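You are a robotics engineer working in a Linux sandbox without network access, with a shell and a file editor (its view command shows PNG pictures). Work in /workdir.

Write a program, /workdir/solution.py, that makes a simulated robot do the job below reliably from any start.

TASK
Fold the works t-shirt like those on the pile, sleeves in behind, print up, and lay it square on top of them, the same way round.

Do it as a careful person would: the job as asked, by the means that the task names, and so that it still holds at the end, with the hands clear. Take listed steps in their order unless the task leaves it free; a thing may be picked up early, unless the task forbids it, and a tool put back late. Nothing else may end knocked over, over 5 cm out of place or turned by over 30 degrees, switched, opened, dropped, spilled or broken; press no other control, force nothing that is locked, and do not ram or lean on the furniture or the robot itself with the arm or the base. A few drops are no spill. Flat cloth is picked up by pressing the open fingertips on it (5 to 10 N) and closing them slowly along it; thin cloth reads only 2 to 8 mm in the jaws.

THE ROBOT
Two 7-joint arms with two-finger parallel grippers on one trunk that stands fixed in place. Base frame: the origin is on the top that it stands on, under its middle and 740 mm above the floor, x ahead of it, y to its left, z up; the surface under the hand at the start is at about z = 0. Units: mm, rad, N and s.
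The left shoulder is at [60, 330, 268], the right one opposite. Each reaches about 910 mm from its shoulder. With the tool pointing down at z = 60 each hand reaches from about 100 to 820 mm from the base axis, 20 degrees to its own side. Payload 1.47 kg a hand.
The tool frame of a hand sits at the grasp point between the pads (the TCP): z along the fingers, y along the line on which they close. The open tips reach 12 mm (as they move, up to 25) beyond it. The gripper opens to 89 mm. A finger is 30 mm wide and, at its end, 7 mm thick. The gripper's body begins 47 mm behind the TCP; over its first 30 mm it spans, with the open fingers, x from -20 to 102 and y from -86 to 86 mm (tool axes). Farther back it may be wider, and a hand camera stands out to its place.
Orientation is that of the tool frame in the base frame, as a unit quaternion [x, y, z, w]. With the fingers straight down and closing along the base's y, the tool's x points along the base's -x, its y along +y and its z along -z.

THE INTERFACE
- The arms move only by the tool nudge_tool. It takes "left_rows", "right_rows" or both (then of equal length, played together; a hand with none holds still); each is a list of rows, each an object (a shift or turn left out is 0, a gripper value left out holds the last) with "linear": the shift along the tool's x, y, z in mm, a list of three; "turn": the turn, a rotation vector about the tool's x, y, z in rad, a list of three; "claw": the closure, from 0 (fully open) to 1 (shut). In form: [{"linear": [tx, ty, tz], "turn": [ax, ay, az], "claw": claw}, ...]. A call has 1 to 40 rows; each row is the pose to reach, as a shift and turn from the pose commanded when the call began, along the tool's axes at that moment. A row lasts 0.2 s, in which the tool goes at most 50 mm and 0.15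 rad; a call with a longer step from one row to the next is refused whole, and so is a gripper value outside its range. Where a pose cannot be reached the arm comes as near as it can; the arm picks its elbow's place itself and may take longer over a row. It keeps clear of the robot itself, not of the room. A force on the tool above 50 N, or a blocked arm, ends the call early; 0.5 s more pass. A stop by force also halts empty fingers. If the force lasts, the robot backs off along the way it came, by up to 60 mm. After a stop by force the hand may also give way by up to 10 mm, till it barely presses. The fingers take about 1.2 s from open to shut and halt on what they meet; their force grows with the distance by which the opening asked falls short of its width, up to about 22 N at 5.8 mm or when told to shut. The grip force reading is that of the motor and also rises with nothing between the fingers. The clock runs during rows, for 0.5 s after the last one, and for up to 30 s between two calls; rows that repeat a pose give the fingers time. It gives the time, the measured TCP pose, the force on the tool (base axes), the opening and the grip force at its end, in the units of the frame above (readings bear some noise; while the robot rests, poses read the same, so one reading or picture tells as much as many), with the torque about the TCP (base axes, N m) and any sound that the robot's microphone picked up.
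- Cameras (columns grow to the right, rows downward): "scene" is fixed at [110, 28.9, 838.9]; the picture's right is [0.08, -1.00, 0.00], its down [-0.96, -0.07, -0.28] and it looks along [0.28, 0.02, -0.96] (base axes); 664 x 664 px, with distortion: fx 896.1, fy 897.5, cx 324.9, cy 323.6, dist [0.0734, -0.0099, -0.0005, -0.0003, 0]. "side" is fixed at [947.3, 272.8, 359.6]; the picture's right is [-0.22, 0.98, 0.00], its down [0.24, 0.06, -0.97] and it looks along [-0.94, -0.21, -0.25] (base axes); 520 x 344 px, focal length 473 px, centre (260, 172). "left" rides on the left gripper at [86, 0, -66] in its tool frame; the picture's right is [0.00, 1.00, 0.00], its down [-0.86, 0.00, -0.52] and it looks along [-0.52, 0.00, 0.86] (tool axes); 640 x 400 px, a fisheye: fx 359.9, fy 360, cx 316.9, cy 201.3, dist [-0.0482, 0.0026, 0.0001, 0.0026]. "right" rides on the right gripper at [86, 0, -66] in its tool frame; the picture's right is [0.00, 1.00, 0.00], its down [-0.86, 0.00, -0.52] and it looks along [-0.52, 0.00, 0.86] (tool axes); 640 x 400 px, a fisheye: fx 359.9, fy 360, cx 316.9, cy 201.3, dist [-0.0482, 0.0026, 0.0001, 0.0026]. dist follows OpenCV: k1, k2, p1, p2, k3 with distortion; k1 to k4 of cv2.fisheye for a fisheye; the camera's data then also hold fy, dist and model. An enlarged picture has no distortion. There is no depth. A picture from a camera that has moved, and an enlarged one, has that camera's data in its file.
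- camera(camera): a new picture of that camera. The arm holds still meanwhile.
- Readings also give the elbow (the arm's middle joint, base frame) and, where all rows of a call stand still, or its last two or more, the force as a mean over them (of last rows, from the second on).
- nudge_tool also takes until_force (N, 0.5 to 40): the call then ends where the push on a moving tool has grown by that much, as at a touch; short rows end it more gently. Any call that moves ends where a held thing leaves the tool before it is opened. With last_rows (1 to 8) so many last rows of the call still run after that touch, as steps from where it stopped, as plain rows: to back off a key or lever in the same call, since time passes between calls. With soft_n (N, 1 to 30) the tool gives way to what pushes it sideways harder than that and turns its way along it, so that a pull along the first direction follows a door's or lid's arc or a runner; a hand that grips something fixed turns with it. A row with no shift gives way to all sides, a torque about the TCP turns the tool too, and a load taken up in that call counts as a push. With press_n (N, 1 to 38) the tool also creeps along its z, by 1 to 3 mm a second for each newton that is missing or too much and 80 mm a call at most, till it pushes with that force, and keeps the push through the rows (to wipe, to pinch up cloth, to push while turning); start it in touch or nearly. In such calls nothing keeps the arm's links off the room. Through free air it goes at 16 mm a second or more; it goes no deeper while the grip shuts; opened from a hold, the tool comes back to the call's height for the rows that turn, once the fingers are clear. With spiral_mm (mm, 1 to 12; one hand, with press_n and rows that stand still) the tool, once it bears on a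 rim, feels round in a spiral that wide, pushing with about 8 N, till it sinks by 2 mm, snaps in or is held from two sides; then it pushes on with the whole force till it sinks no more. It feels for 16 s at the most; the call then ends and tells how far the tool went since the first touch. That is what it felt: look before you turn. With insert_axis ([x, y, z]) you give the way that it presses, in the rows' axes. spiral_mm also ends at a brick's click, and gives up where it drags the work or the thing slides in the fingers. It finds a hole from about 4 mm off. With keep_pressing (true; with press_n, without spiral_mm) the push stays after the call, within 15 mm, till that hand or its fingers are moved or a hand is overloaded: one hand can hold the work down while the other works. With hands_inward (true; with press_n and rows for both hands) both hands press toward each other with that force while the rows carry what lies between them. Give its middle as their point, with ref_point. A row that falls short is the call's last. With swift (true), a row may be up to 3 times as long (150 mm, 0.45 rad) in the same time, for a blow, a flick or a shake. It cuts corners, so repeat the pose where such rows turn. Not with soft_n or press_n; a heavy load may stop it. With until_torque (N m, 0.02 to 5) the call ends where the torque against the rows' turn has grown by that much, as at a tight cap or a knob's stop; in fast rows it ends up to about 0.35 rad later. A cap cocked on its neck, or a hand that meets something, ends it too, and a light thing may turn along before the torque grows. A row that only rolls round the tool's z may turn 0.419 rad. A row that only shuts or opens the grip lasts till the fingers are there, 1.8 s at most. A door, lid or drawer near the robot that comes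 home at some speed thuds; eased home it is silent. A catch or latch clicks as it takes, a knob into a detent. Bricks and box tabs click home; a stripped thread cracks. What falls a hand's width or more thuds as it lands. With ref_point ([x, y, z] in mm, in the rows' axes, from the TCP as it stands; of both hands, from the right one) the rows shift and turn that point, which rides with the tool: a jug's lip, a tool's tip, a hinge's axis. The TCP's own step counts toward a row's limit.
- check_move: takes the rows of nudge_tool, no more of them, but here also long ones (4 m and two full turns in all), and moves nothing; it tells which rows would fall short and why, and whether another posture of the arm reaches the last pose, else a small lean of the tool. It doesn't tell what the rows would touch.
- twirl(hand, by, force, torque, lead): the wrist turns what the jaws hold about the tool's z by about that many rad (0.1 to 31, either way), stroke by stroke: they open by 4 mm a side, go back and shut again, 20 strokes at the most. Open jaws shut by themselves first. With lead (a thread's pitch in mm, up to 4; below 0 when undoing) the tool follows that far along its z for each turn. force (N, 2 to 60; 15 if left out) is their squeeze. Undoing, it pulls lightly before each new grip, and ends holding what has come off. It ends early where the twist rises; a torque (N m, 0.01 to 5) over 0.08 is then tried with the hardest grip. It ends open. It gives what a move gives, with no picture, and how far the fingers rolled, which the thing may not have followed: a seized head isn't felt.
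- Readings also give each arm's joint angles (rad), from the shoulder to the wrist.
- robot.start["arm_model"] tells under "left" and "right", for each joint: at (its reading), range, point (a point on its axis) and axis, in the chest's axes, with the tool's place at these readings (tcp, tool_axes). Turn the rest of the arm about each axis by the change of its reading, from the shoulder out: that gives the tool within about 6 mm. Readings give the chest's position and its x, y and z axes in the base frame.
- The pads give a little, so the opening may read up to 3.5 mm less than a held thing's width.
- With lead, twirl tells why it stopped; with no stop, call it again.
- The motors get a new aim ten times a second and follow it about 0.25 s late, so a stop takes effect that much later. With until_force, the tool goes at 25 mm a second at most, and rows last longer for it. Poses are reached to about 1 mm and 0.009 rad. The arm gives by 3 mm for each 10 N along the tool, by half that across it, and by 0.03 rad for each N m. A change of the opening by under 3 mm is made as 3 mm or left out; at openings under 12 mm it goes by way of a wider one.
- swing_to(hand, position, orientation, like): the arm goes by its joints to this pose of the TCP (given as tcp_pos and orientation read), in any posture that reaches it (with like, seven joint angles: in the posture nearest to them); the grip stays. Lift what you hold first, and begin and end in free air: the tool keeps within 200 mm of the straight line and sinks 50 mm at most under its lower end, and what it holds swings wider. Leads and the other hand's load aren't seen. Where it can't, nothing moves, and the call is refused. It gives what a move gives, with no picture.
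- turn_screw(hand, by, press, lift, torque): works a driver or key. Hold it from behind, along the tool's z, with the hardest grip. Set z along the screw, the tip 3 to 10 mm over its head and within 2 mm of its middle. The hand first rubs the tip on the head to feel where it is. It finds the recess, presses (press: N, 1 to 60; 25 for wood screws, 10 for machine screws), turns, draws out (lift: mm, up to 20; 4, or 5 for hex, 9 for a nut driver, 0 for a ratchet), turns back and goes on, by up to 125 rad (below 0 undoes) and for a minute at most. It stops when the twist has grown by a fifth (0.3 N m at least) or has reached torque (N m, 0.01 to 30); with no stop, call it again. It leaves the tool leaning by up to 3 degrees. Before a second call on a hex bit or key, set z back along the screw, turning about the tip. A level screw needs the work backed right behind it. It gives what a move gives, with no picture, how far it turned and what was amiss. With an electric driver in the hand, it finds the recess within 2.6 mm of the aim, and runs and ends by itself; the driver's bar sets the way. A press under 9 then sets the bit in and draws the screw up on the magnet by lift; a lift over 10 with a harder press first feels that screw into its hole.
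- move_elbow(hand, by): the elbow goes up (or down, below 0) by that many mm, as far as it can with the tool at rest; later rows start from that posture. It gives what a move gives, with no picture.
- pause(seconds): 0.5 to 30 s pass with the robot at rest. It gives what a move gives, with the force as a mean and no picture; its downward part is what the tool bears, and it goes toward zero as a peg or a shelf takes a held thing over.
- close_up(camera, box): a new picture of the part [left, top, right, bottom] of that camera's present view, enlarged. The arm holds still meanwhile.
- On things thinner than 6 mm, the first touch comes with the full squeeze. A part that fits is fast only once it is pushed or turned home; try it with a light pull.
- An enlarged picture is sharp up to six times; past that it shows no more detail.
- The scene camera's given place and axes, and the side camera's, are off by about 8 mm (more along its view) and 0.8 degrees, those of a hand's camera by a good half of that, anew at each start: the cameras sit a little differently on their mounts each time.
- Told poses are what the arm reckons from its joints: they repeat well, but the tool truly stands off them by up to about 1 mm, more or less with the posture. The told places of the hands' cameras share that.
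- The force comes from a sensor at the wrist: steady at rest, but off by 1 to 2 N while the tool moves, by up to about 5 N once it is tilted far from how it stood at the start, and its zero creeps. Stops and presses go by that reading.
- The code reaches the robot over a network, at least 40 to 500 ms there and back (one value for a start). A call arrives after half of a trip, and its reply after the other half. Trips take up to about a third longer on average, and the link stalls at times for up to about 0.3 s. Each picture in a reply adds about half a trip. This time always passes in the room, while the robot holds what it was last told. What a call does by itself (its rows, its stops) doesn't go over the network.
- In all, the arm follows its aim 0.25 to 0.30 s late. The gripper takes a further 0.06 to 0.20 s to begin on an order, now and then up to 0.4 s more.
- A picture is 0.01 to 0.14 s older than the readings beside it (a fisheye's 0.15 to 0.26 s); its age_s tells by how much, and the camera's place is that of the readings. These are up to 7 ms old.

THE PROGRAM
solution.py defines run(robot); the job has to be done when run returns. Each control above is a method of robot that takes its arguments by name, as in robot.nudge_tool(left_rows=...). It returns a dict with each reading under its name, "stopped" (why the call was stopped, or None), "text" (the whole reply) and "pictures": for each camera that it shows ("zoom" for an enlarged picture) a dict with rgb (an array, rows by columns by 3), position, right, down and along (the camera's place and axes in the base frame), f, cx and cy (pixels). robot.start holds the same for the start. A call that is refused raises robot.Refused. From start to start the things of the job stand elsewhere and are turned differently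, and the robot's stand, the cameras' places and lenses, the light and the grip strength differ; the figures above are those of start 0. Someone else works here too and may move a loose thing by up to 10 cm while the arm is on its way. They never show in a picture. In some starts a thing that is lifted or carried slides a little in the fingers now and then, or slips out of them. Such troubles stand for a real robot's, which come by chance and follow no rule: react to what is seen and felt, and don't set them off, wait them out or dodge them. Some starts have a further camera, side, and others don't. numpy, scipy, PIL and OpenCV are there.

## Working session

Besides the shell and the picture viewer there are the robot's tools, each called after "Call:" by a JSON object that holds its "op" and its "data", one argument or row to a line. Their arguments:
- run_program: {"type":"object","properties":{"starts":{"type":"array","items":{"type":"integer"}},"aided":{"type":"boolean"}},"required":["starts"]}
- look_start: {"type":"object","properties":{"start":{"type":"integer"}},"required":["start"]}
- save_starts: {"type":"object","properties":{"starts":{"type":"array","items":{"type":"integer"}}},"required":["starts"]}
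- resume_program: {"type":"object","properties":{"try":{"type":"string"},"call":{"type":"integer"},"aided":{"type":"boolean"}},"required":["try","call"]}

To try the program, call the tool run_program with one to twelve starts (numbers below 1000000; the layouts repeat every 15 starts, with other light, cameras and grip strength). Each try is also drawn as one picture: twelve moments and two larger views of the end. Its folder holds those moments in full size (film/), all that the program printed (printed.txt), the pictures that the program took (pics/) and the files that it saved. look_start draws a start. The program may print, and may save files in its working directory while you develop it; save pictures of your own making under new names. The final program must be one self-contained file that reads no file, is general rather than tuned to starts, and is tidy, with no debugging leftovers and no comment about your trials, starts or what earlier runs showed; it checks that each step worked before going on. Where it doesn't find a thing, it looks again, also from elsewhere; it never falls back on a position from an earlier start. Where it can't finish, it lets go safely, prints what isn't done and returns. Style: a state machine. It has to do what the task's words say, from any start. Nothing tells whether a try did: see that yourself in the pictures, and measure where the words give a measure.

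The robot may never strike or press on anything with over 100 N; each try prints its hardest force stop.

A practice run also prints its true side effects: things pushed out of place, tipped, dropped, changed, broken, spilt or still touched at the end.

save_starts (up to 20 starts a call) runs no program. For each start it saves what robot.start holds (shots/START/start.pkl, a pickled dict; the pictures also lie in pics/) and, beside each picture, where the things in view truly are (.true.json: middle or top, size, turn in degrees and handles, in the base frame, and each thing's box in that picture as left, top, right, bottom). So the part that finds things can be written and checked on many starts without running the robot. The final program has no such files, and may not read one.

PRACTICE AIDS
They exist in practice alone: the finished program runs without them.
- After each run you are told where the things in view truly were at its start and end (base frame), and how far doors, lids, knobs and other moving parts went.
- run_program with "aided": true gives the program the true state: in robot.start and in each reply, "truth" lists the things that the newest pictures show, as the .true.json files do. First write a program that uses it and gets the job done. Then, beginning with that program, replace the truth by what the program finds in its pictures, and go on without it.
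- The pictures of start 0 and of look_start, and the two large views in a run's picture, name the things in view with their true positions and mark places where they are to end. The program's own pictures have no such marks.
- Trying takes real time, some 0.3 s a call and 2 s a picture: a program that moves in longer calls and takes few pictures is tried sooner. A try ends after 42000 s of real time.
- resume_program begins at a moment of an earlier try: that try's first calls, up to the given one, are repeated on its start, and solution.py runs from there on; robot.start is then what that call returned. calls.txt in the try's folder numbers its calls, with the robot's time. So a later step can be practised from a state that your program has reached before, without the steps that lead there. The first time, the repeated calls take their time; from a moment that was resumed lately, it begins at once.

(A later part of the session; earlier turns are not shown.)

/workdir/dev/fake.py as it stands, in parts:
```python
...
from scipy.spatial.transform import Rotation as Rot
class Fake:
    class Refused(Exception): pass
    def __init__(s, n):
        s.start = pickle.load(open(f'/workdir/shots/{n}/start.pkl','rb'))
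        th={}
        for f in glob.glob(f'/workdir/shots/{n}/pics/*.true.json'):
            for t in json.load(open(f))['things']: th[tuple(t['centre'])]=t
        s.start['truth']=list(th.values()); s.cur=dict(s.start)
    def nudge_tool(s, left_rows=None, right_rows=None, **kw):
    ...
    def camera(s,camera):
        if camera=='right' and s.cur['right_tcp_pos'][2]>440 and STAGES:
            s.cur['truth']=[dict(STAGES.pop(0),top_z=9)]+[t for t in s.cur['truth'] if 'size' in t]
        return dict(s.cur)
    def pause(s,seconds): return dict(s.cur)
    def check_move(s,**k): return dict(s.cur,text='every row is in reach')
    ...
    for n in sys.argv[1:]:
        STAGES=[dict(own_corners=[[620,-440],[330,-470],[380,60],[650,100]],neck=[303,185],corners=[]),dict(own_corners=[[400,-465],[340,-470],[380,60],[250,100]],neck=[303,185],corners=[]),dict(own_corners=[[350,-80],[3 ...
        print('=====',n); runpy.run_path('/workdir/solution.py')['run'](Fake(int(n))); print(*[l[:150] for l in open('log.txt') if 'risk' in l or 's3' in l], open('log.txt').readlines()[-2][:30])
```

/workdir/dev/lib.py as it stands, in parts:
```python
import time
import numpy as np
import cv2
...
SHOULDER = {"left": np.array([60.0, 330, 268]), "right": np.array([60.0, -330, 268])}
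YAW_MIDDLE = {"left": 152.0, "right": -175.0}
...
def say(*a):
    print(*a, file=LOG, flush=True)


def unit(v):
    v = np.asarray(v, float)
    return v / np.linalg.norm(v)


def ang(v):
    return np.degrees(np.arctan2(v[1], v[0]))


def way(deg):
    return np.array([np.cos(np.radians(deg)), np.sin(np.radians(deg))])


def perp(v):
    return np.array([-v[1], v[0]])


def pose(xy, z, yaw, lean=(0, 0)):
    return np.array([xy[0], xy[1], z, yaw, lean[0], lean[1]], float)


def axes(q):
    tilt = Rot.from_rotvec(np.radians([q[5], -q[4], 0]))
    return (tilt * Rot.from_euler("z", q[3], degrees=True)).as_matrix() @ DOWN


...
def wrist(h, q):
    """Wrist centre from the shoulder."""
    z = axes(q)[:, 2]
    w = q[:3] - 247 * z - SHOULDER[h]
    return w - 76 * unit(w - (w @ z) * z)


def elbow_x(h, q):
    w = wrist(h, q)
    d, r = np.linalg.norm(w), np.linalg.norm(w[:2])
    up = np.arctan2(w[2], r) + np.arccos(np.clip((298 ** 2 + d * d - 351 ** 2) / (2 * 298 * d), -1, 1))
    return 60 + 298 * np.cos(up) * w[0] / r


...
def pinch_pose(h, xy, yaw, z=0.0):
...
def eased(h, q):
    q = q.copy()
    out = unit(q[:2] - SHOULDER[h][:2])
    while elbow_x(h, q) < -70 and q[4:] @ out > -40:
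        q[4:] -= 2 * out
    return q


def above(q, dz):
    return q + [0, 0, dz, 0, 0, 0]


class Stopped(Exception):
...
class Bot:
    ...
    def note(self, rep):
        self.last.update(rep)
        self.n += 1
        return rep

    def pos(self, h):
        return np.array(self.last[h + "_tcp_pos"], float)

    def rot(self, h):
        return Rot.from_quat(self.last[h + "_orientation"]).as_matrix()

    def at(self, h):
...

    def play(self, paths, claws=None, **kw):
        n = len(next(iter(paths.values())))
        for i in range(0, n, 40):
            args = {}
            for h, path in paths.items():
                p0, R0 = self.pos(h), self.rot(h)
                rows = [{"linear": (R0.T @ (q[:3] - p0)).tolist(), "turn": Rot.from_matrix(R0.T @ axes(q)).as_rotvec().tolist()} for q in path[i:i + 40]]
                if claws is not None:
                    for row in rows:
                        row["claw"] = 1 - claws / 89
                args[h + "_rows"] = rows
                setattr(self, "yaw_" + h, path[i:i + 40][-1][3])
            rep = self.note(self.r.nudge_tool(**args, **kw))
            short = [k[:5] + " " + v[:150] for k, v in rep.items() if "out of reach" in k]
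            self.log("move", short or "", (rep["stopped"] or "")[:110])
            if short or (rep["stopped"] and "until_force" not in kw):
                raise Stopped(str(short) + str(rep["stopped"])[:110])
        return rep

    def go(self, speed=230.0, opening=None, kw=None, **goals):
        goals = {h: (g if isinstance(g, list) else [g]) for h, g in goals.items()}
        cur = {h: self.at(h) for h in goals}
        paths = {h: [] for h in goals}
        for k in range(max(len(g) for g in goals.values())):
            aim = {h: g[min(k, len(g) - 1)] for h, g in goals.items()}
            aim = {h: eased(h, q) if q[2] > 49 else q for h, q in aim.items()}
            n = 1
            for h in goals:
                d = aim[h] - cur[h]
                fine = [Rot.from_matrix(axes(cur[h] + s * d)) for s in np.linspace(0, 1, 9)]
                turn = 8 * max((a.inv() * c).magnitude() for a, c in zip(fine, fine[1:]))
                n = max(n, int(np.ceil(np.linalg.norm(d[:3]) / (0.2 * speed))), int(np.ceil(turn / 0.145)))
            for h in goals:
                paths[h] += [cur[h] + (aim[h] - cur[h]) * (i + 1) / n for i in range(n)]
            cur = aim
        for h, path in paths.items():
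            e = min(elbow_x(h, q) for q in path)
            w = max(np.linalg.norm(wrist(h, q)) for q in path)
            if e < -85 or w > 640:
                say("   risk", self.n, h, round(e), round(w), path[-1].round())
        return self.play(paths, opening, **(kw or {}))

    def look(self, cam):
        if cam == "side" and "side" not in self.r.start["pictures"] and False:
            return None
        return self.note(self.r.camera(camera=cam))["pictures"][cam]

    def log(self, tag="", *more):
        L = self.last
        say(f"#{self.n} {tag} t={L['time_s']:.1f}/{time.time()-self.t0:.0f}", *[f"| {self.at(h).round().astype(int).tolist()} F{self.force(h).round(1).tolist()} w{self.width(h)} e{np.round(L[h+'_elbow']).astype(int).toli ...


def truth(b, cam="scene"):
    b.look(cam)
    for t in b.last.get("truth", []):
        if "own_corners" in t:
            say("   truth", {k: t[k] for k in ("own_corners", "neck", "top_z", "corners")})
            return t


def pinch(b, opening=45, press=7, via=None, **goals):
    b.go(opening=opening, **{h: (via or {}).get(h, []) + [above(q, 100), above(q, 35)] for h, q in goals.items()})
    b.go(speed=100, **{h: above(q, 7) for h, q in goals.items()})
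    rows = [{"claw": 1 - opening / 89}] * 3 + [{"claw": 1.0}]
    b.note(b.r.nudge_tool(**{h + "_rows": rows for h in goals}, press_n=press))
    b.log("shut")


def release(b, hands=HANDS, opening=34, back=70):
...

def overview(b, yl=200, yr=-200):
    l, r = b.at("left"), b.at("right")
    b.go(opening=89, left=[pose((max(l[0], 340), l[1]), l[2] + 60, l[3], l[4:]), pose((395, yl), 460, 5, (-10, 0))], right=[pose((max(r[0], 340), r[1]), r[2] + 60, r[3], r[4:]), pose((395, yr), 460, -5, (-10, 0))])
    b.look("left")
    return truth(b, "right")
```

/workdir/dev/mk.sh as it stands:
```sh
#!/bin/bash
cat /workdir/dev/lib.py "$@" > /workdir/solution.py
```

View /workdir/pics/v.png

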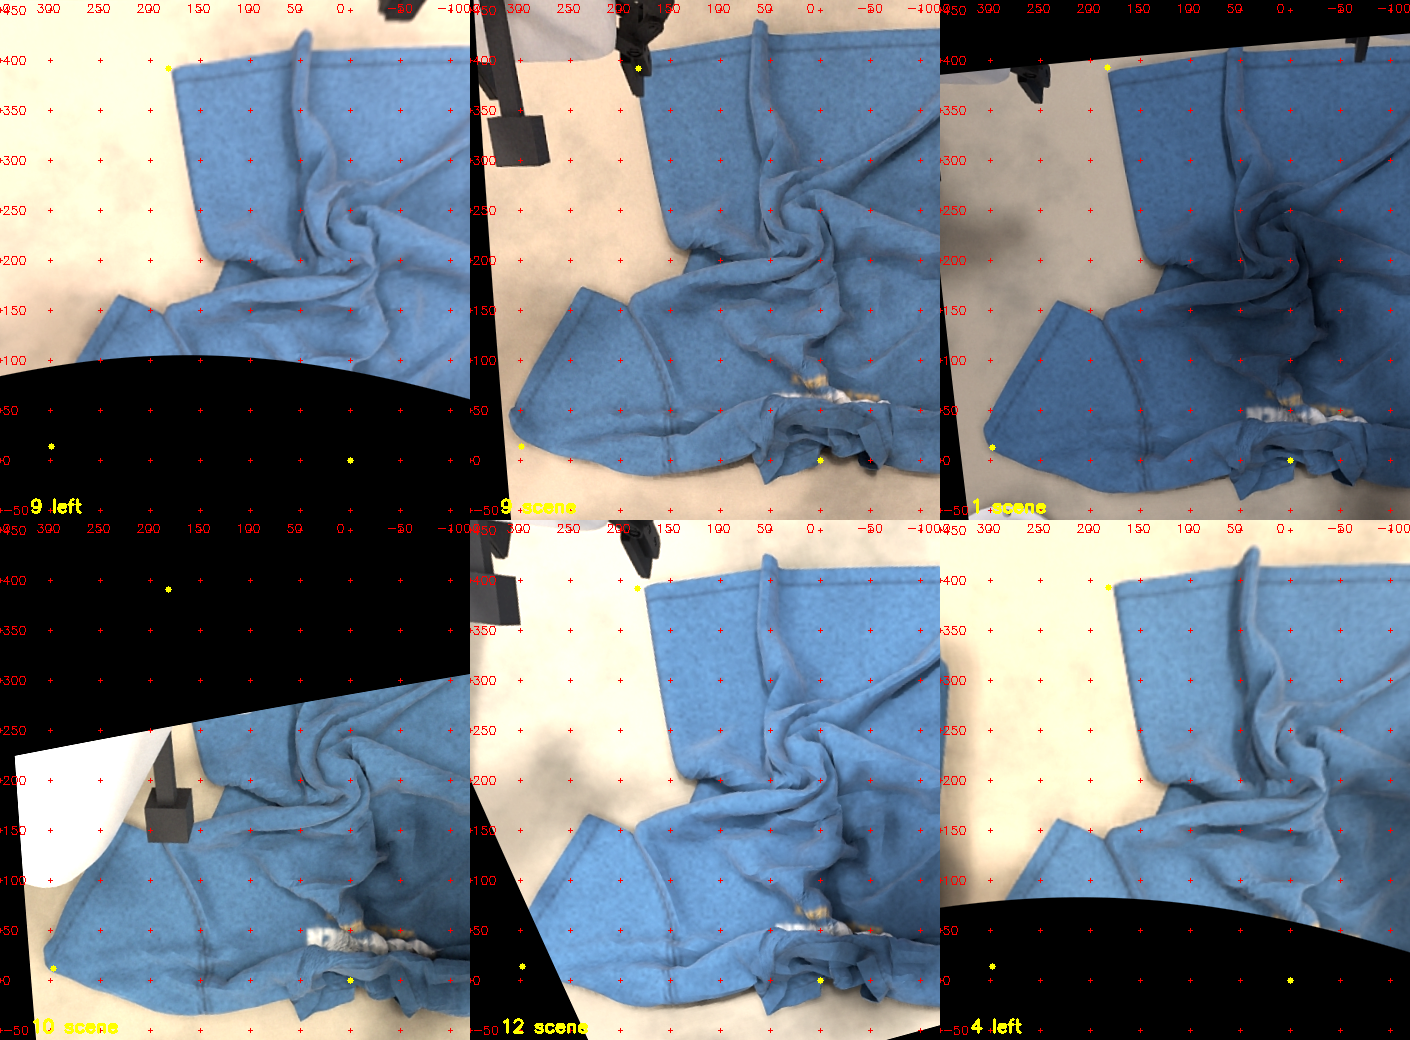

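```bash
cd /workdir/dev; cat > e6.py <<'E'

def check(b, h, goals):
    p0, R0 = b.pos(h), b.rot(h)
    cur = b.at(h); path = []
    for g in goals:
        path += [cur + (g - cur) * s for s in (0.25, 0.5, 0.75, 1)]; cur = g
    rows = [{"linear": (R0.T @ (q[:3] - p0)).tolist(), "turn": Rot.from_matrix(R0.T @ axes(q)).as_rotvec().tolist()} for q in path]
    return b.r.check_move(**{h + "_rows": rows})["text"].replace("\n", " ")[:210]


def run(robot):
    b = Bot(robot)
    b.go(right=pose((420, -300), 300, 0))
    b.go(left=pose((400, 560), 400, 10, (-10, 0)))
    b.look("left")
    pile = max([p for p in b.last["truth"] if "size" in p], key=lambda p: p["centre"][2], default=None)
    print(pile and (pile["centre"], pile["yaw"]))
    pc, pa = np.array(pile["centre"][:2]), way(pile["yaw"] - 90)
    for yaw in (90, 270):
        y = yaw + ang(pa)
        b.go(left=pose((450, 350), 430, y, (-10, 0)))
        for lean in (0, 20, 40, 60, 75):
            off = 10 + 35 * np.sin(np.radians(lean))
            t = time.time()
            say(yaw, lean, check(b, "left", [pose(pc - (186 - off) * pa, 420, y, -lean * pa), pose(pc + 25 * pa, 250, y, -min(lean, 30) * pa), pose(pc + 170 * pa, 70, y, -min(lean, 30) * pa)]), round(time.time() - t, 1))
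E
./mk.sh e6.py
```

```text
(no output)
```

Call:
{"op": "run_program", "data": {
  "starts": [3,7,9,12,0,2,5,6,13,14],
  "aided": true
}}

```text
start 3: the program ran to its end; ended at 16 s after 15 calls; force stops 0; side effects: none; picture: runs/008_start3/film.png
truly, at the start (base frame, mm): blue works t-shirt middle [308.0, -146.0, 12.0], its own corners (two of the hem, then the upper outer ends) [[613.0, -341.0, 10.0], [528.0, 81.0, 2.0], [139.0, 154.0, 7.0], [194.0, -372.0, 40.0]], the middle of its top edge [159.0, -143.0, 2.0], 56% lying open; folded works t-shirt middle [366.0, 401.0, 29.0], turned 98.0 degrees
truly, at the end (base frame, mm): blue works t-shirt middle [308.0, -146.0, 12.0], its own corners (two of the hem, then the upper outer ends) [[613.0, -341.0, 10.0], [528.0, 81.0, 2.0], [139.0, 154.0, 7.0], [194.0, -372.0, 40.0]], the middle of its top edge [159.0, -143.0, 2.0], 56% lying open; folded works t-shirt middle [366.0, 401.0, 29.0], turned 98.0 degrees; folded works t-shirt middle [349.0, 399.0, 9.0], turned 95.0 degrees
([366.0, 401.0, 29.0], 98.0)

start 7: the program ran to its end; ended at 15 s after 15 calls; force stops 0; side effects: none; picture: runs/008_start7/film.png
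truly, at the start (base frame, mm): blue works t-shirt middle [320.0, -158.0, 12.0], its own corners (two of the hem, then the upper outer ends) [[641.0, -325.0, 10.0], [519.0, 88.0, 2.0], [125.0, 126.0, 7.0], [226.0, -393.0, 41.0]], the middle of its top edge [171.0, -168.0, 2.0], 56% lying open
truly, at the end (base frame, mm): blue works t-shirt middle [320.0, -158.0, 12.0], its own corners (two of the hem, then the upper outer ends) [[641.0, -325.0, 10.0], [519.0, 88.0, 2.0], [125.0, 126.0, 7.0], [226.0, -393.0, 41.0]], the middle of its top edge [171.0, -168.0, 2.0], 56% lying open; folded works t-shirt middle [406.0, 429.0, 29.0], turned 107.0 degrees; folded works t-shirt middle [390.0, 432.0, 9.0], turned 104.0 degrees
([406.0, 429.0, 29.0], 107.0)

start 9: the program ran to its end; ended at 13 s after 15 calls; force stops 0; side effects: none; picture: runs/008_start9/film.png
truly, at the start (base frame, mm): blue works t-shirt middle [325.0, -90.0, 12.0], its own corners (two of the hem, then the upper outer ends) [[606.0, -318.0, 10.0], [570.0, 110.0, 2.0], [192.0, 228.0, 7.0], [186.0, -301.0, 40.0]], the middle of its top edge [178.0, -70.0, 2.0], 56% lying open
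truly, at the end (base frame, mm): blue works t-shirt middle [325.0, -90.0, 12.0], its own corners (two of the hem, then the upper outer ends) [[606.0, -318.0, 10.0], [570.0, 110.0, 2.0], [192.0, 228.0, 7.0], [186.0, -301.0, 40.0]], the middle of its top edge [178.0, -70.0, 2.0], 56% lying open; folded works t-shirt middle [342.0, 466.0, 29.0], turned 92.0 degrees
([342.0, 466.0, 29.0], 92.0)

start 12: the program ran to its end; ended at 15 s after 15 calls; force stops 0; side effects: none; picture: runs/008_start12/film.png
truly, at the start (base frame, mm): blue works t-shirt middle [309.0, -99.0, 12.0], its own corners (two of the hem, then the upper outer ends) [[618.0, -289.0, 10.0], [526.0, 132.0, 2.0], [136.0, 198.0, 7.0], [199.0, -327.0, 40.0]], the middle of its top edge [161.0, -99.0, 2.0], 57% lying open
truly, at the end (base frame, mm): blue works t-shirt middle [309.0, -99.0, 12.0], its own corners (two of the hem, then the upper outer ends) [[618.0, -289.0, 10.0], [526.0, 132.0, 2.0], [136.0, 198.0, 7.0], [199.0, -327.0, 40.0]], the middle of its top edge [161.0, -99.0, 2.0], 57% lying open; folded works t-shirt middle [355.0, 446.0, 29.0], turned 90.0 degrees; folded works t-shirt middle [337.0, 454.0, 9.0], turned 88.0 degrees
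([355.0, 446.0, 29.0], 90.0)

start 0: the program ran to its end; ended at 14 s after 15 calls; force stops 0; side effects: none; picture: runs/008_start0/film.png
truly, at the start (base frame, mm): blue works t-shirt middle [329.0, 128.0, 12.0], its own corners (two of the hem, then the upper outer ends) [[611.0, -99.0, 10.0], [572.0, 330.0, 2.0], [193.0, 444.0, 7.0], [191.0, -84.0, 40.0]], the middle of its top edge [181.0, 147.0, 2.0], 56% lying open
truly, at the end (base frame, mm): blue works t-shirt middle [329.0, 128.0, 12.0], its own corners (two of the hem, then the upper outer ends) [[611.0, -99.0, 10.0], [572.0, 330.0, 2.0], [193.0, 444.0, 7.0], [191.0, -84.0, 40.0]], the middle of its top edge [181.0, 147.0, 2.0], 56% lying open
([397.0, 670.0, 29.0], 82.0)

start 2: the program ran to its end; ended at 14 s after 15 calls; force stops 0; side effects: none; picture: runs/008_start2/film.png
truly, at the start (base frame, mm): blue works t-shirt middle [319.0, 43.0, 12.0], its own corners (two of the hem, then the upper outer ends) [[592.0, -194.0, 10.0], [570.0, 236.0, 2.0], [196.0, 365.0, 7.0], [173.0, -164.0, 40.0]], the middle of its top edge [172.0, 68.0, 2.0], 56% lying open; folded works t-shirt middle [311.0, 610.0, 29.0], turned 99.0 degrees; folded works t-shirt middle [295.0, 606.0, 9.0], turned 96.0 degrees
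truly, at the end (base frame, mm): blue works t-shirt middle [319.0, 43.0, 12.0], its own corners (two of the hem, then the upper outer ends) [[592.0, -194.0, 10.0], [570.0, 236.0, 2.0], [196.0, 365.0, 7.0], [173.0, -164.0, 40.0]], the middle of its top edge [172.0, 68.0, 2.0], 56% lying open
([311.0, 610.0, 29.0], 99.0)

start 5: the program crashed; ended at 7 s after 4 calls; force stops 0; side effects: none; picture: runs/008_start5/film.png
truly, at the start (base frame, mm): blue works t-shirt middle [345.0, 77.0, 12.0], its own corners (two of the hem, then the upper outer ends) [[637.0, -137.0, 10.0], [580.0, 289.0, 2.0], [197.0, 388.0, 7.0], [216.0, -137.0, 40.0]], the middle of its top edge [197.0, 90.0, 2.0], 57% lying open; folded works t-shirt middle [360.0, 627.0, 29.0], turned 88.0 degrees; folded works t-shirt middle [343.0, 638.0, 9.0], turned 85.0 degrees
truly, at the end (base frame, mm): blue works t-shirt middle [345.0, 77.0, 12.0], its own corners (two of the hem, then the upper outer ends) [[637.0, -137.0, 10.0], [580.0, 289.0, 2.0], [197.0, 388.0, 7.0], [216.0, -137.0, 40.0]], the middle of its top edge [197.0, 90.0, 2.0], 57% lying open
([360.0, 627.0, 29.0], 88.0)
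Traceback (most recent call last):
  File "solution.py", line 262, in run
    b.go(left=pose((450, 350), 430, y, (-10, 0)))
    ~~~~^^^^^^^^^^^^^^^^^^^^^^^^^^^^^^^^^^^^^^^^^
  File "solution.py", line 200, in go
    return self.play(paths, opening, **(kw or {}))
           ~~~~~~~~~^^^^^^^^^^^^^^^^^^^^^^^^^^^^^^
  File "solution.py", line 176, in play
    raise Stopped(str(short) + str(rep["stopped"])[:110])
<run_path>.Stopped: ["left  row 9 (row 9: the arm would meet the robot's body; short by 22.0 mm and 0.14 rad)"]None

start 6: the program ran to its end; ended at 19 s after 15 calls; force stops 0; side effects: none; picture: runs/008_start6/film.png
truly, at the start (base frame, mm): blue works t-shirt middle [343.0, 70.0, 12.0], its own corners (two of the hem, then the upper outer ends) [[642.0, -133.0, 10.0], [570.0, 291.0, 2.0], [183.0, 375.0, 7.0], [222.0, -152.0, 41.0]], the middle of its top edge [194.0, 78.0, 2.0], 57% lying open
truly, at the end (base frame, mm): blue works t-shirt middle [343.0, 70.0, 12.0], its own corners (two of the hem, then the upper outer ends) [[642.0, -133.0, 10.0], [570.0, 291.0, 2.0], [183.0, 375.0, 7.0], [222.0, -152.0, 41.0]], the middle of its top edge [194.0, 78.0, 2.0], 57% lying open
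([389.0, 631.0, 29.0], 84.0)

start 13: the program crashed; ended at 9 s after 4 calls; force stops 0; side effects: none; picture: runs/008_start13/film.png
truly, at the start (base frame, mm): blue works t-shirt middle [317.0, 69.0, 12.0], its own corners (two of the hem, then the upper outer ends) [[583.0, -177.0, 10.0], [574.0, 253.0, 2.0], [204.0, 394.0, 7.0], [165.0, -133.0, 40.0]], the middle of its top edge [171.0, 98.0, 2.0], 57% lying open; folded works t-shirt middle [328.0, 576.0, 29.0], turned 85.0 degrees; folded works t-shirt middle [312.0, 591.0, 9.0], turned 82.0 degrees
truly, at the end (base frame, mm): blue works t-shirt middle [317.0, 69.0, 12.0], its own corners (two of the hem, then the upper outer ends) [[583.0, -177.0, 10.0], [574.0, 253.0, 2.0], [204.0, 394.0, 7.0], [165.0, -133.0, 40.0]], the middle of its top edge [171.0, 98.0, 2.0], 57% lying open
([328.0, 576.0, 29.0], 85.0)
Traceback (most recent call last):
  File "solution.py", line 262, in run
    b.go(left=pose((450, 350), 430, y, (-10, 0)))
    ~~~~^^^^^^^^^^^^^^^^^^^^^^^^^^^^^^^^^^^^^^^^^
  File "solution.py", line 200, in go
    return self.play(paths, opening, **(kw or {}))
           ~~~~~~~~~^^^^^^^^^^^^^^^^^^^^^^^^^^^^^^
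  File "solution.py", line 176, in play
    raise Stopped(str(short) + str(rep["stopped"])[:110])
<run_path>.Stopped: ["left  row 9 (row 9: the arm would meet the robot's body; short by 18.0 mm and 0.105 rad)"]None

start 14: the program ran to its end; ended at 19 s after 15 calls; force stops 0; side effects: none; picture: runs/008_start14/film.png
truly, at the start (base frame, mm): blue works t-shirt middle [332.0, 46.0, 12.0], its own corners (two of the hem, then the upper outer ends) [[632.0, -156.0, 10.0], [558.0, 267.0, 2.0], [171.0, 351.0, 7.0], [212.0, -177.0, 40.0]], the middle of its top edge [183.0, 53.0, 2.0], 56% lying open
truly, at the end (base frame, mm): blue works t-shirt middle [332.0, 46.0, 12.0], its own corners (two of the hem, then the upper outer ends) [[632.0, -156.0, 10.0], [558.0, 267.0, 2.0], [171.0, 351.0, 7.0], [212.0, -177.0, 40.0]], the middle of its top edge [183.0, 53.0, 2.0], 56% lying open
([377.0, 639.0, 29.0], 110.0)
```

```bash
cd /workdir/runs; for s in 7 9 0 2; do echo == $s; grep -v '^#' 008_start$s/log.txt | cut -c1-230; done
```

```text
== 7
90 0 every row is in reach 1.4
90 20 every row is in reach 0.8
90 40 every row is in reach 0.8
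90 60 every row is in reach 0.6
90 75 every row is in reach 0.8
270 0 every row is in reach 1.3
270 20 every row is in reach 0.5
270 40 every row is in reach 0.5
270 60 every row is in reach 0.6
270 75 every row is in reach 0.6
== 9
90 0 every row is in reach 1.3
90 20 every row is in reach 0.4
90 40 every row is in reach 0.5
90 60 every row is in reach 0.5
90 75 every row is in reach 0.4
270 0 every row is in reach 1.0
270 20 every row is in reach 0.3
270 40 every row is in reach 0.3
270 60 every row is in reach 0.3
270 75 every row is in reach 0.3
== 0
90 0 every row is in reach 0.4
90 20 every row is in reach 0.4
90 40 every row is in reach 0.4
90 60 every row is in reach 0.5
90 75 every row is in reach 0.4
270 0 every row is in reach 1.1
270 20 every row is in reach 0.5
270 40 every row is in reach 0.5
270 60 every row is in reach 0.4
270 75 every row is in reach 0.4
== 2
90 0 every row is in reach 1.3
90 20 every row is in reach 0.6
90 40 every row is in reach 0.5
90 60 every row is in reach 0.5
90 75 every row is in reach 0.4
270 0 every row is in reach 1.2
270 20 every row is in reach 0.5
270 40 every row is in reach 0.4
270 60 every row is in reach 0.4
270 75 every row is in reach 0.4
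```

```bash
cd /workdir/dev; cat ../runs/008_start*/log.txt | grep -v '^#' | grep -v "every row" | cut -c1-250 | head; grep -n "span" e4.py | head -12
python3 - <<'E'
s=open('lib.py').read()
a=s.index("    def play(self"); b=s.index("    def go(self")
s=s[:a]+'''    def play(self, paths, claws=None, **kw):
        misses = 0
        while len(next(iter(paths.values()))):
            args = {}
            for h, path in paths.items():
                p0, R0 = self.pos(h), self.rot(h)
                rows = [{"linear": (R0.T @ (q[:3] - p0)).tolist(), "turn": Rot.from_matrix(R0.T @ axes(q)).as_rotvec().tolist()} for q in path[:40]]
                if claws is not None:
                    for row in rows:
                        row["claw"] = 1 - claws / 89
                args[h + "_rows"] = rows
            rep = self.note(self.r.nudge_tool(**args, **kw))
            short = [k[:5] + " " + v[:150] for k, v in rep.items() if "out of reach" in k]
            done = min([int(re.search(r"row (\\d+)", v).group(1)) for v in short] + [len(rows)])
            for h, path in paths.items():
                setattr(self, "yaw_" + h, path[done - 1][3])
            self.log("move", short or "", (rep["stopped"] or "")[:110])
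            if rep["stopped"] and "until_force" not in kw or misses > 8:
                raise Stopped(str(short) + str(rep["stopped"])[:110])
            if rep["stopped"]:
                break
            paths = {h: path[done:] for h, path in paths.items()}
            if short and len(next(iter(paths.values()))):
                misses += 1
                k = min(1, len(next(iter(paths.values()))) - 1)
                link = self.line({h: self.at(h) for h in paths}, {h: p[k] for h, p in paths.items()}, 200)
                paths = {h: link[h] + p[k + 1:] for h, p in paths.items()}
        return rep

    def line(self, cur, aim, speed):
        n = 1
        for h in aim:
            d = aim[h] - cur[h]
            fine = [Rot.from_matrix(axes(cur[h] + s * d)) for s in np.linspace(0, 1, 9)]
            turn = 8 * max((a.inv() * c).magnitude() for a, c in zip(fine, fine[1:]))
            n = max(n, int(np.ceil(np.linalg.norm(d[:3]) / (0.2 * speed))), int(np.ceil(turn / 0.145)))
        return {h: [cur[h] + (aim[h] - cur[h]) * (i + 1) / n for i in range(n)] for h in aim}

    def swing(self, h, q):
        az = ang(wrist(h, q))
        s = -1 if h == "left" else 1
        like = [s * np.radians(az), 0.0, 0.0, 1.7, 0.0, 1.4, -s * np.radians(q[3] - az - YAW_MIDDLE[h])]
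        self.note(self.r.swing_to(hand=h, position=q[:3].tolist(), orientation=Rot.from_matrix(axes(q)).as_quat().tolist(), like=[float(v) for v in like]))
        setattr(self, "yaw_" + h, q[3])
        self.log("swing")

'''+s[b:]
a=s.index("            n = 1\n            for h in goals:"); b=s.index("            cur = aim")
s=s[:a]+"            for h, part in self.line(cur, aim, speed).items():\n                paths[h] += part\n"+s[b:]
s=s.replace("import time\n","import re\nimport time\n")
s=s.replace("e{np.round(L[h+'_elbow']).astype(int).tolist()}","e{np.round(L[h+'_elbow']).astype(int).tolist()} j{L[h+'_joint angles'][0]:.1f}")
s=s.replace("while elbow_x(h, q) < -70 and q[4:] @ out > -40:\n        q[4:] -= 2 * out","while elbow_x(h, q) < -60 and q[4:] @ out > -40:\n        q[4:] -= 2 * out\n    while np.linalg.norm(wrist(h, q)) > 632 and q[4:] @ out < 70:\n        q[4:] += 2 * out")
a=s.index("def overview"); 
s=s[:a]+'''def overview(b, yl=130, yr=-230):
    l, r = b.at("left"), b.at("right")
    b.go(opening=89, left=pose((np.clip(l[0], 340, 500), max(l[1], yl)), 260, l[3]), right=pose((np.clip(r[0], 340, 500), min(r[1], yr)), 260, r[3]))
    b.swing("left", pose((400, yl), 440, 0, (-17, 0)))
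    b.swing("right", pose((400, yr), 440, -5, (-17, 0)))
    b.look("left")
    return truth(b, "right")
'''
s=s.replace('''say("   truth", {k: t[k] for k in ("own_corners", "neck", "top_z", "corners")})''','''say("   truth", *[np.array(t[k]).astype(int).tolist() for k in ("own_corners", "neck", "top_z", "corners")])''')
open('lib.py','w').write(s)
s=open('fake.py').read()
s=s.replace("    def pause(","    def swing_to(s,hand,position,orientation,like):\n        assert abs(like[6])<3.06,(hand,like)\n        s.cur[hand+'_tcp_pos']=position; s.cur[hand+'_orientation']=orientation; return dict(s.cur)\n    def pause(")
s=s.replace("s.cur['right_tcp_pos'][2]>440","abs(s.cur['right_tcp_pos'][2]-440)<.01")
open('fake.py','w').write(s)
E
cat > e7.py <<'E'

VARIANT = {(325, -90): "B1 centre", (342, -59): "B2 two", (309, -99): "B3 two", (308, -146): "C two", (320, -158): "C centre",
           (327, 36): "C two", (326, 44): "C centre", (333, 86): "D centre", (348, 75): "D two", (319, 43): "A1 -", (343, 70): "A2 -", (329, 128): "C two"}


def pts(t):
    return [np.array(c[:2], float) for c in t["own_corners"]] + [np.array(t["neck"][:2], float)]


def ready(b, **goals):
    for h, q in goals.items():
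        b.swing(h, eased(h, pose((max(q[0], 340), max(q[1], 100) if h == "left" else min(q[1], -150)), 230, q[3])))


def snap(b):
    b.look("scene"); b.look("side")


def sweep(b, yl, yr, steps, speed=200, dl=0, dr=0):
    ql, qr = b.at("left"), b.at("right")
    b.go(speed=speed, left=[pose((x, yl), z + dl, 90, (ln, 0)) for x, z, ln in steps], right=[pose((x, yr), z + dr, -90, (ln, 0)) for x, z, ln in steps])


def swing_out(b, yl, yr, dl=0, dr=0, top=540):
    l, r = b.at("left"), b.at("right")
    L, R = pose((660, yl), top + dl, 90, (55, 0)), pose((660, yr), top + dr, -90, (55, 0))
    ml, mr = (l + L) / 2, (r + R) / 2
    ml[2], mr[2], ml[4], mr[4] = 370 + dl, 370 + dr, 10, 10
    b.go(left=[above(l, 80), ml, L], right=[above(r, 80), mr, R])


def double(b, yl, yr):
    swing_out(b, yl, yr, top=470)
    b.look("side")
    sweep(b, yl, yr, [(670, 320, 25), (430, 300, 0), (245, 295, -20)])
    truth(b); b.look("side")
    sweep(b, yl, yr, [(306, 290, -20), (400, 212, -25), (500, 117, -30), (580, 42, -30)], 160)
    snap(b)
    release(b)
    return overview(b)


def transfer(b, p, ax, pile, z):
    pc, pa = pile
    q = pinch_pose("left", p, 90 + ang(ax) % 360 - (180 if ax[1] < 0 else 0), z)
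    b.swing("right", pose((430, -330), 260, -270, (0, 45)))
    ready(b, left=q)
    pinch(b, left=q, opening=60)
    b.look("left")
    b.go(speed=170, left=[pose(p - 120 * ax, 260, q[3]), pose((430, 100), 430, q[3])])
    snap(b); b.look("right")
    y = q[3] + (ang(pa) - ang(ax) + 180) % 360 - 180
    b.go(speed=170, left=pose((430, 250), 450, y, -10 * pa))
    snap(b); b.look("right")
    e = pc - 186 * pa
    b.go(speed=170, left=[pose(e + 15 * pa, 450, y, -30 * pa), pose(e + 35 * pa, 400, y, -30 * pa), pose(e + 125 * pa, 335, y, -30 * pa), pose(e + 210 * pa, 255, y, -30 * pa),
                          pose(e + 315 * pa, 135, y, -30 * pa), pose(e + 360 * pa, 80, y, -35 * pa)])
    snap(b); b.look("right")
    release(b, ["left"])
    b.go(opening=89, left=above(b.at("left"), 100))
    b.swing("left", pose((pc[0] + 30, pc[1]), 400, 30, (-15, 0)))
    truth(b, "left"); snap(b)


def run(robot):
    b = Bot(robot)
    t = [t for t in robot.start["truth"] if "own_corners" in t][0]
    kind, last = VARIANT[(int(t["centre"][0]), int(t["centre"][1]))].split()
    print(kind, last)
    hn, hp, sp, sn, neck = pts(t)
    rot = ang(hp - hn) - 95
    at = lambda a, c: neck + a * way(rot) + c * way(rot + 90)
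    yn = 235 if neck[1] > 120 else 200
    try:
        b.swing("left", pose((420, 540), 400, 30, (-10, 0)))
        b.look("left")
        pile = max([p for p in b.last["truth"] if "size" in p], key=lambda p: p["centre"][2])
        pile = np.array(pile["centre"][:2]), way(pile["yaw"] - 90)
        if kind[0] == "B":
            ql, qr = pinch_pose("left", at({"B1": -17, "B2": -24, "B3": -17}[kind], 120), 180 + rot), pinch_pose("right", at(389, 77), rot + 10)
            ready(b, left=ql, right=qr)
            pinch(b, left=ql, right=qr, opening=36, press=4 if kind == "B3" else 7)
            b.look("left"); b.look("right")
            t = double(b, yn - 48, yn - 660)
        else:
            if kind == "C":
                far = np.linalg.norm(at(14, 246) - SHOULDER["right"][:2]) > 690
                qr, ql = pinch_pose("right", at(14, 246) if not far else at(25, 246), rot - (185 if not far else 110)), pinch_pose("left", at(377, 156), rot + 10)
            else:
                ql, qr = pinch_pose("left", at(14, 246), 175 + rot), pinch_pose("right", at(377, 156), rot + 10)
            ready(b, left=ql, right=qr)
            pinch(b, left=ql, right=qr)
            b.look("left"); b.look("right")
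            if kind[0] == "A":
                yl, yr, du = yn - 105, yn - 665, {"A1": 44, "A2": 10}[kind]
                swing_out(b, yl, yr, dl=du)
                b.look("side")
                sweep(b, yl, yr, [(670, 320, 25), (430, 230, -10), (255, 142, -25)], dl=du)
                truth(b)
                b.go(speed=160, left=[pose((240, yl), 150, 90, (-20, 0)), pose((290, yl), 105, 90, (-25, 0)), pose((342, yl + 5), 42, 90, (-30, 0))],
                     right=[pose((240, yr), 112, -90, (-25, 0)), pose((275, yr + 3), 85, -90, (-30, 0)), pose((298, yr + 6), 42, -90, (-30, 0))])
                release(b)
                t = overview(b)
                hb, ha, sa, sb, neck = pts(t)
                ax = way(ang(hb - neck) - 20.6); lat = perp(ax)
                at = lambda u, v: neck + u * lat + (v - 15) * ax
                us = min(270, (612 - at(0, 110)[0]) / lat[0])
                ql, qr = pinch_pose("left", at(us, 112), 90 + ang(lat)), pinch_pose("right", hb - 22 * lat - 22 * ax, -90 + ang(lat))
                ready(b, left=ql, right=qr)
                pinch(b, left=ql, right=qr)
                paths = {}
                for h, q, r, d in (("left", ql, us - 140, -8), ("right", qr, 226 - 140, 8)):
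                    f = q[:2] - r * lat + d * ax
                    paths[h] = [pose(f + (r - 6) * np.cos(a) * lat, max(42, 20 + 0.8 * r * np.sin(a)), q[3]) for a in np.radians([25, 60, 100, 140, 180])]
                b.go(speed=160, **paths)
                release(b)
                overview(b)
                return
            if kind == "C":
                yl, yr = yn - 20, yn - 580
                swing_out(b, yl, yr, dr=30)
                sweep(b, yl, yr, [(670, 320, 25), (430, 200, -10), (240, 110, -25)], dr=30)
                sweep(b, yl, yr, [(235, 50, -25)], dr=10)
                release(b)
                t = overview(b)
                hn, hp, sp, sn, neck = pts(t)
                ax = way(ang(hn - neck) + 20.6); lat = -perp(ax)
                ql, qr = pinch_pose("left", hn - 105 * lat - 20 * ax, 90 + ang(lat)), pinch_pose("right", neck + 143 * lat + 42 * ax, -90 + ang(lat))
                span = 605
                yl = yn - 20
            else:
                yl, yr = yn - 105, yn - 665
                l, r = b.at("left"), b.at("right")
                b.go(left=[above(l, 80), pose((330, yl + 90), 330, 125), pose((470, yl), 300, 90), pose((560, yl), 150, 90, (-10, 0)), pose((612, yl), 45, 90, (-20, 0))],
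                     right=[above(r, 80), pose((570, yr + 160), 300, -50), pose((450, yr), 270, -90), pose((520, yr), 140, -90, (-10, 0)), pose((570, yr), 45, -90, (-20, 0))])
                release(b)
                t = overview(b)
                hn, hp, sp, sn, neck = pts(t)
                ax = unit(qr[:2] * 0 + hp - (np.array([612.0, yl]) + [-22, 0])); lat = perp(ax)
                ql, qr = pinch_pose("left", np.array([612.0 + 10, yl]) - 127 * lat - 55 * ax, 90 + ang(lat)), pinch_pose("right", hp - 105 * lat - 20 * ax, -90 + ang(lat))
                span = 605
                yl = yn - 55
            ready(b, left=ql, right=qr)
            pinch(b, left=ql, right=qr)
            b.look("left"); b.look("right")
            t = double(b, yl, yl - span)
        hn, hp, sp, sn, neck = pts(t)
        ax = unit((hn + hp) / 2 - neck)
        lat = perp(ax) * np.sign(perp(ax)[0])
        c = neck + 350 * ax
        if last == "two":
            u = 116
            ql, qr = pinch_pose("left", c - u * lat, ang(lat), 3), pinch_pose("right", c + u * lat, ang(lat) - 180, 3)
            ready(b, left=ql, right=qr)
            pinch(b, left=ql, right=qr, opening=55)
            b.look("left"); b.look("right")
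            def pair(s, z, ln):
                return pose(c + s * ax - (u + 2) * lat, z, ql[3], -ln * ax), pose(c + s * ax + (u + 2) * lat, z, qr[3], -ln * ax)
            shift = np.array([-40.0, 0])
            P = [pair(-60, 160, 0), pair(-240, 330, 0)]
            b.go(speed=180, left=[p[0] for p in P], right=[p[1] for p in P])
            snap(b)
            P = [pair(-150, 235, 10), pair(-50, 105, 20), pair(-5, 48, 30)]
            b.go(speed=160, left=[p[0] for p in P], right=[p[1] for p in P])
            release(b)
            t = overview(b)
            transfer(b, c - 22 * ax, ax, pile, 6)
        else:
            transfer(b, c, ax, pile, 0)
    except (Stopped, robot.Refused) as e:
        print("stopped", b.n, str(e)[:200])
        snap(b)
E
python3 - <<'E'
s=open('/workdir/dev/fake.py').read()
a=s.index("        STAGES=["); b=s.index("        print('=====',n)")
s=s[:a]+'''        D=lambda hn,hp,neck: dict(own_corners=[hn,hp,[0,0],[0,0]],neck=neck,corners=[[0,0]])
        n=int(n)
        if n in (9,10,12): STAGES=[D([410,-470],[490,-470],[450,185])]*3
        elif n in (4,8): STAGES=[D([200,-470],[595,-485],[350,185])]+[D([410,-470],[490,-470],[450,185])]*3
        elif n in (2,6): STAGES=[D([595,-470],[310,-470],[347,185])]*3
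        else: STAGES=[D([610,200],[200,200],[362,-460])]+[D([490,200],[410,200],[450,-460])]*3
'''+s[b:]
s=s.replace("s.start['truth']=list(th.values());","s.start['truth']=list(th.values())+[dict(centre=PILES[n][:2]+[30],yaw=PILES[n][2],size=1)];")
s=s.replace("class Fake:","PILES=[[397,670,82],[350,607,75],[311,610,99],[366,401,98],[335,588,88],[360,627,88],[389,631,84],[406,429,107],[361,620,73],[342,466,92],[358,479,79],[363,599,94],[355,446,90],[328,576,85],[377,639,110]]\nclass Fake:")
open('/workdir/dev/fake.py','w').write(s)
E
./mk.sh e7.py; python3 fake.py 9 10 12 3 7 1 11 4 8 2 6 0
```

```text
90 40 left hand would fall short: row 12 (row 12: the arm is stretched; short by 15.0 mm and 0.0 rad; no clear posture reaches the last pose from here; it does with the tool turned by [0.087, -0.244, 0.0] rad about t 2.1
90 60 left hand would fall short: row 12 (row 12: the arm is stretched; short by 11.0 mm and 0.0 rad; no clear posture reaches the last pose from here; it does with the tool turned by [0.087, -0.244, 0.0] rad about t 2.9
90 75 left hand would fall short: row 12 (row 12: the arm is stretched; short by 11.0 mm and 0.0 rad; no clear posture reaches the last pose from here; it does with the tool turned by [0.087, -0.244, 0.0] rad about t 1.9
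270 40 left hand would fall short: row 12 (row 12: the arm is stretched; short by 10.0 mm and 0.0 rad; no clear posture reaches the last pose from here; it does with the tool turned by [0.209, -0.122, -0.087] rad abou 3.4
270 60 left hand would fall short: row 12 (row 12: the arm is stretched; short by 10.0 mm and 0.0 rad; no clear posture reaches the last pose from here; it does with the tool turned by [0.209, -0.122, -0.087] rad abou 3.1
270 75 left hand would fall short: row 12 (row 12: the arm is stretched; short by 10.0 mm and 0.0 rad; no clear posture reaches the last pose from here; it does with the tool turned by [0.209, -0.122, -0.087] rad abou 2.6
14:    span = np.linalg.norm(b.pos("left") - b.pos("right"))
15:    b.log(f"taut {span:.0f}")
16:    return span - relax
36:    span = stretch(b, 8)
38:    yl, yr = yn - 40, yn - 40 - span
68:            span = stretch(b, 20)
70:            yl = yn - v; yr = yl - np.sqrt(span ** 2 - du ** 2)
===== 9
B1 centre
#44 swing t=41.0/0 | [372, 466
===== 10
B2 two
#61 swing t=55.9/0 | [388, 479
===== 12
B3 two
#61 swing t=56.3/0 | [385, 446
===== 3
C two
#77 swing t=73.3/0 | [396, 401
===== 7
C centre
   risk 58 left 286 645 [603. 489. 242. 107. -20.  -6.]
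 #60 swing t=58.0/0 | [436, 429
===== 1
C two
#77 swing t=76.1/0 | [380, 607
===== 11
C centre
   risk 58 left 281 647 [568. 613. 242.  94. -23.   4.]
 #60 swing t=60.8/0 | [393, 599
===== 4
D centre
   risk 9 left -87 607 [612.  95.  45.  90. -20.   0.]
 #58 swing t=55.2/0 | [365, 588
===== 8
D two
   risk 9 left -86 607 [612.  95.  45.  90. -20.   0.]
 #75 swing t=70.1/0 | [391, 620
===== 2
A1 -
#30 swing t=30.6/0 | [400, 130
===== 6
A2 -
#30 swing t=30.8/0 | [400, 130
===== 0
C two
   risk 75 left 288 644 [596. 638. 244.  82. -19.  14.]
 #77 swing t=76.9/0 | [427, 670
```

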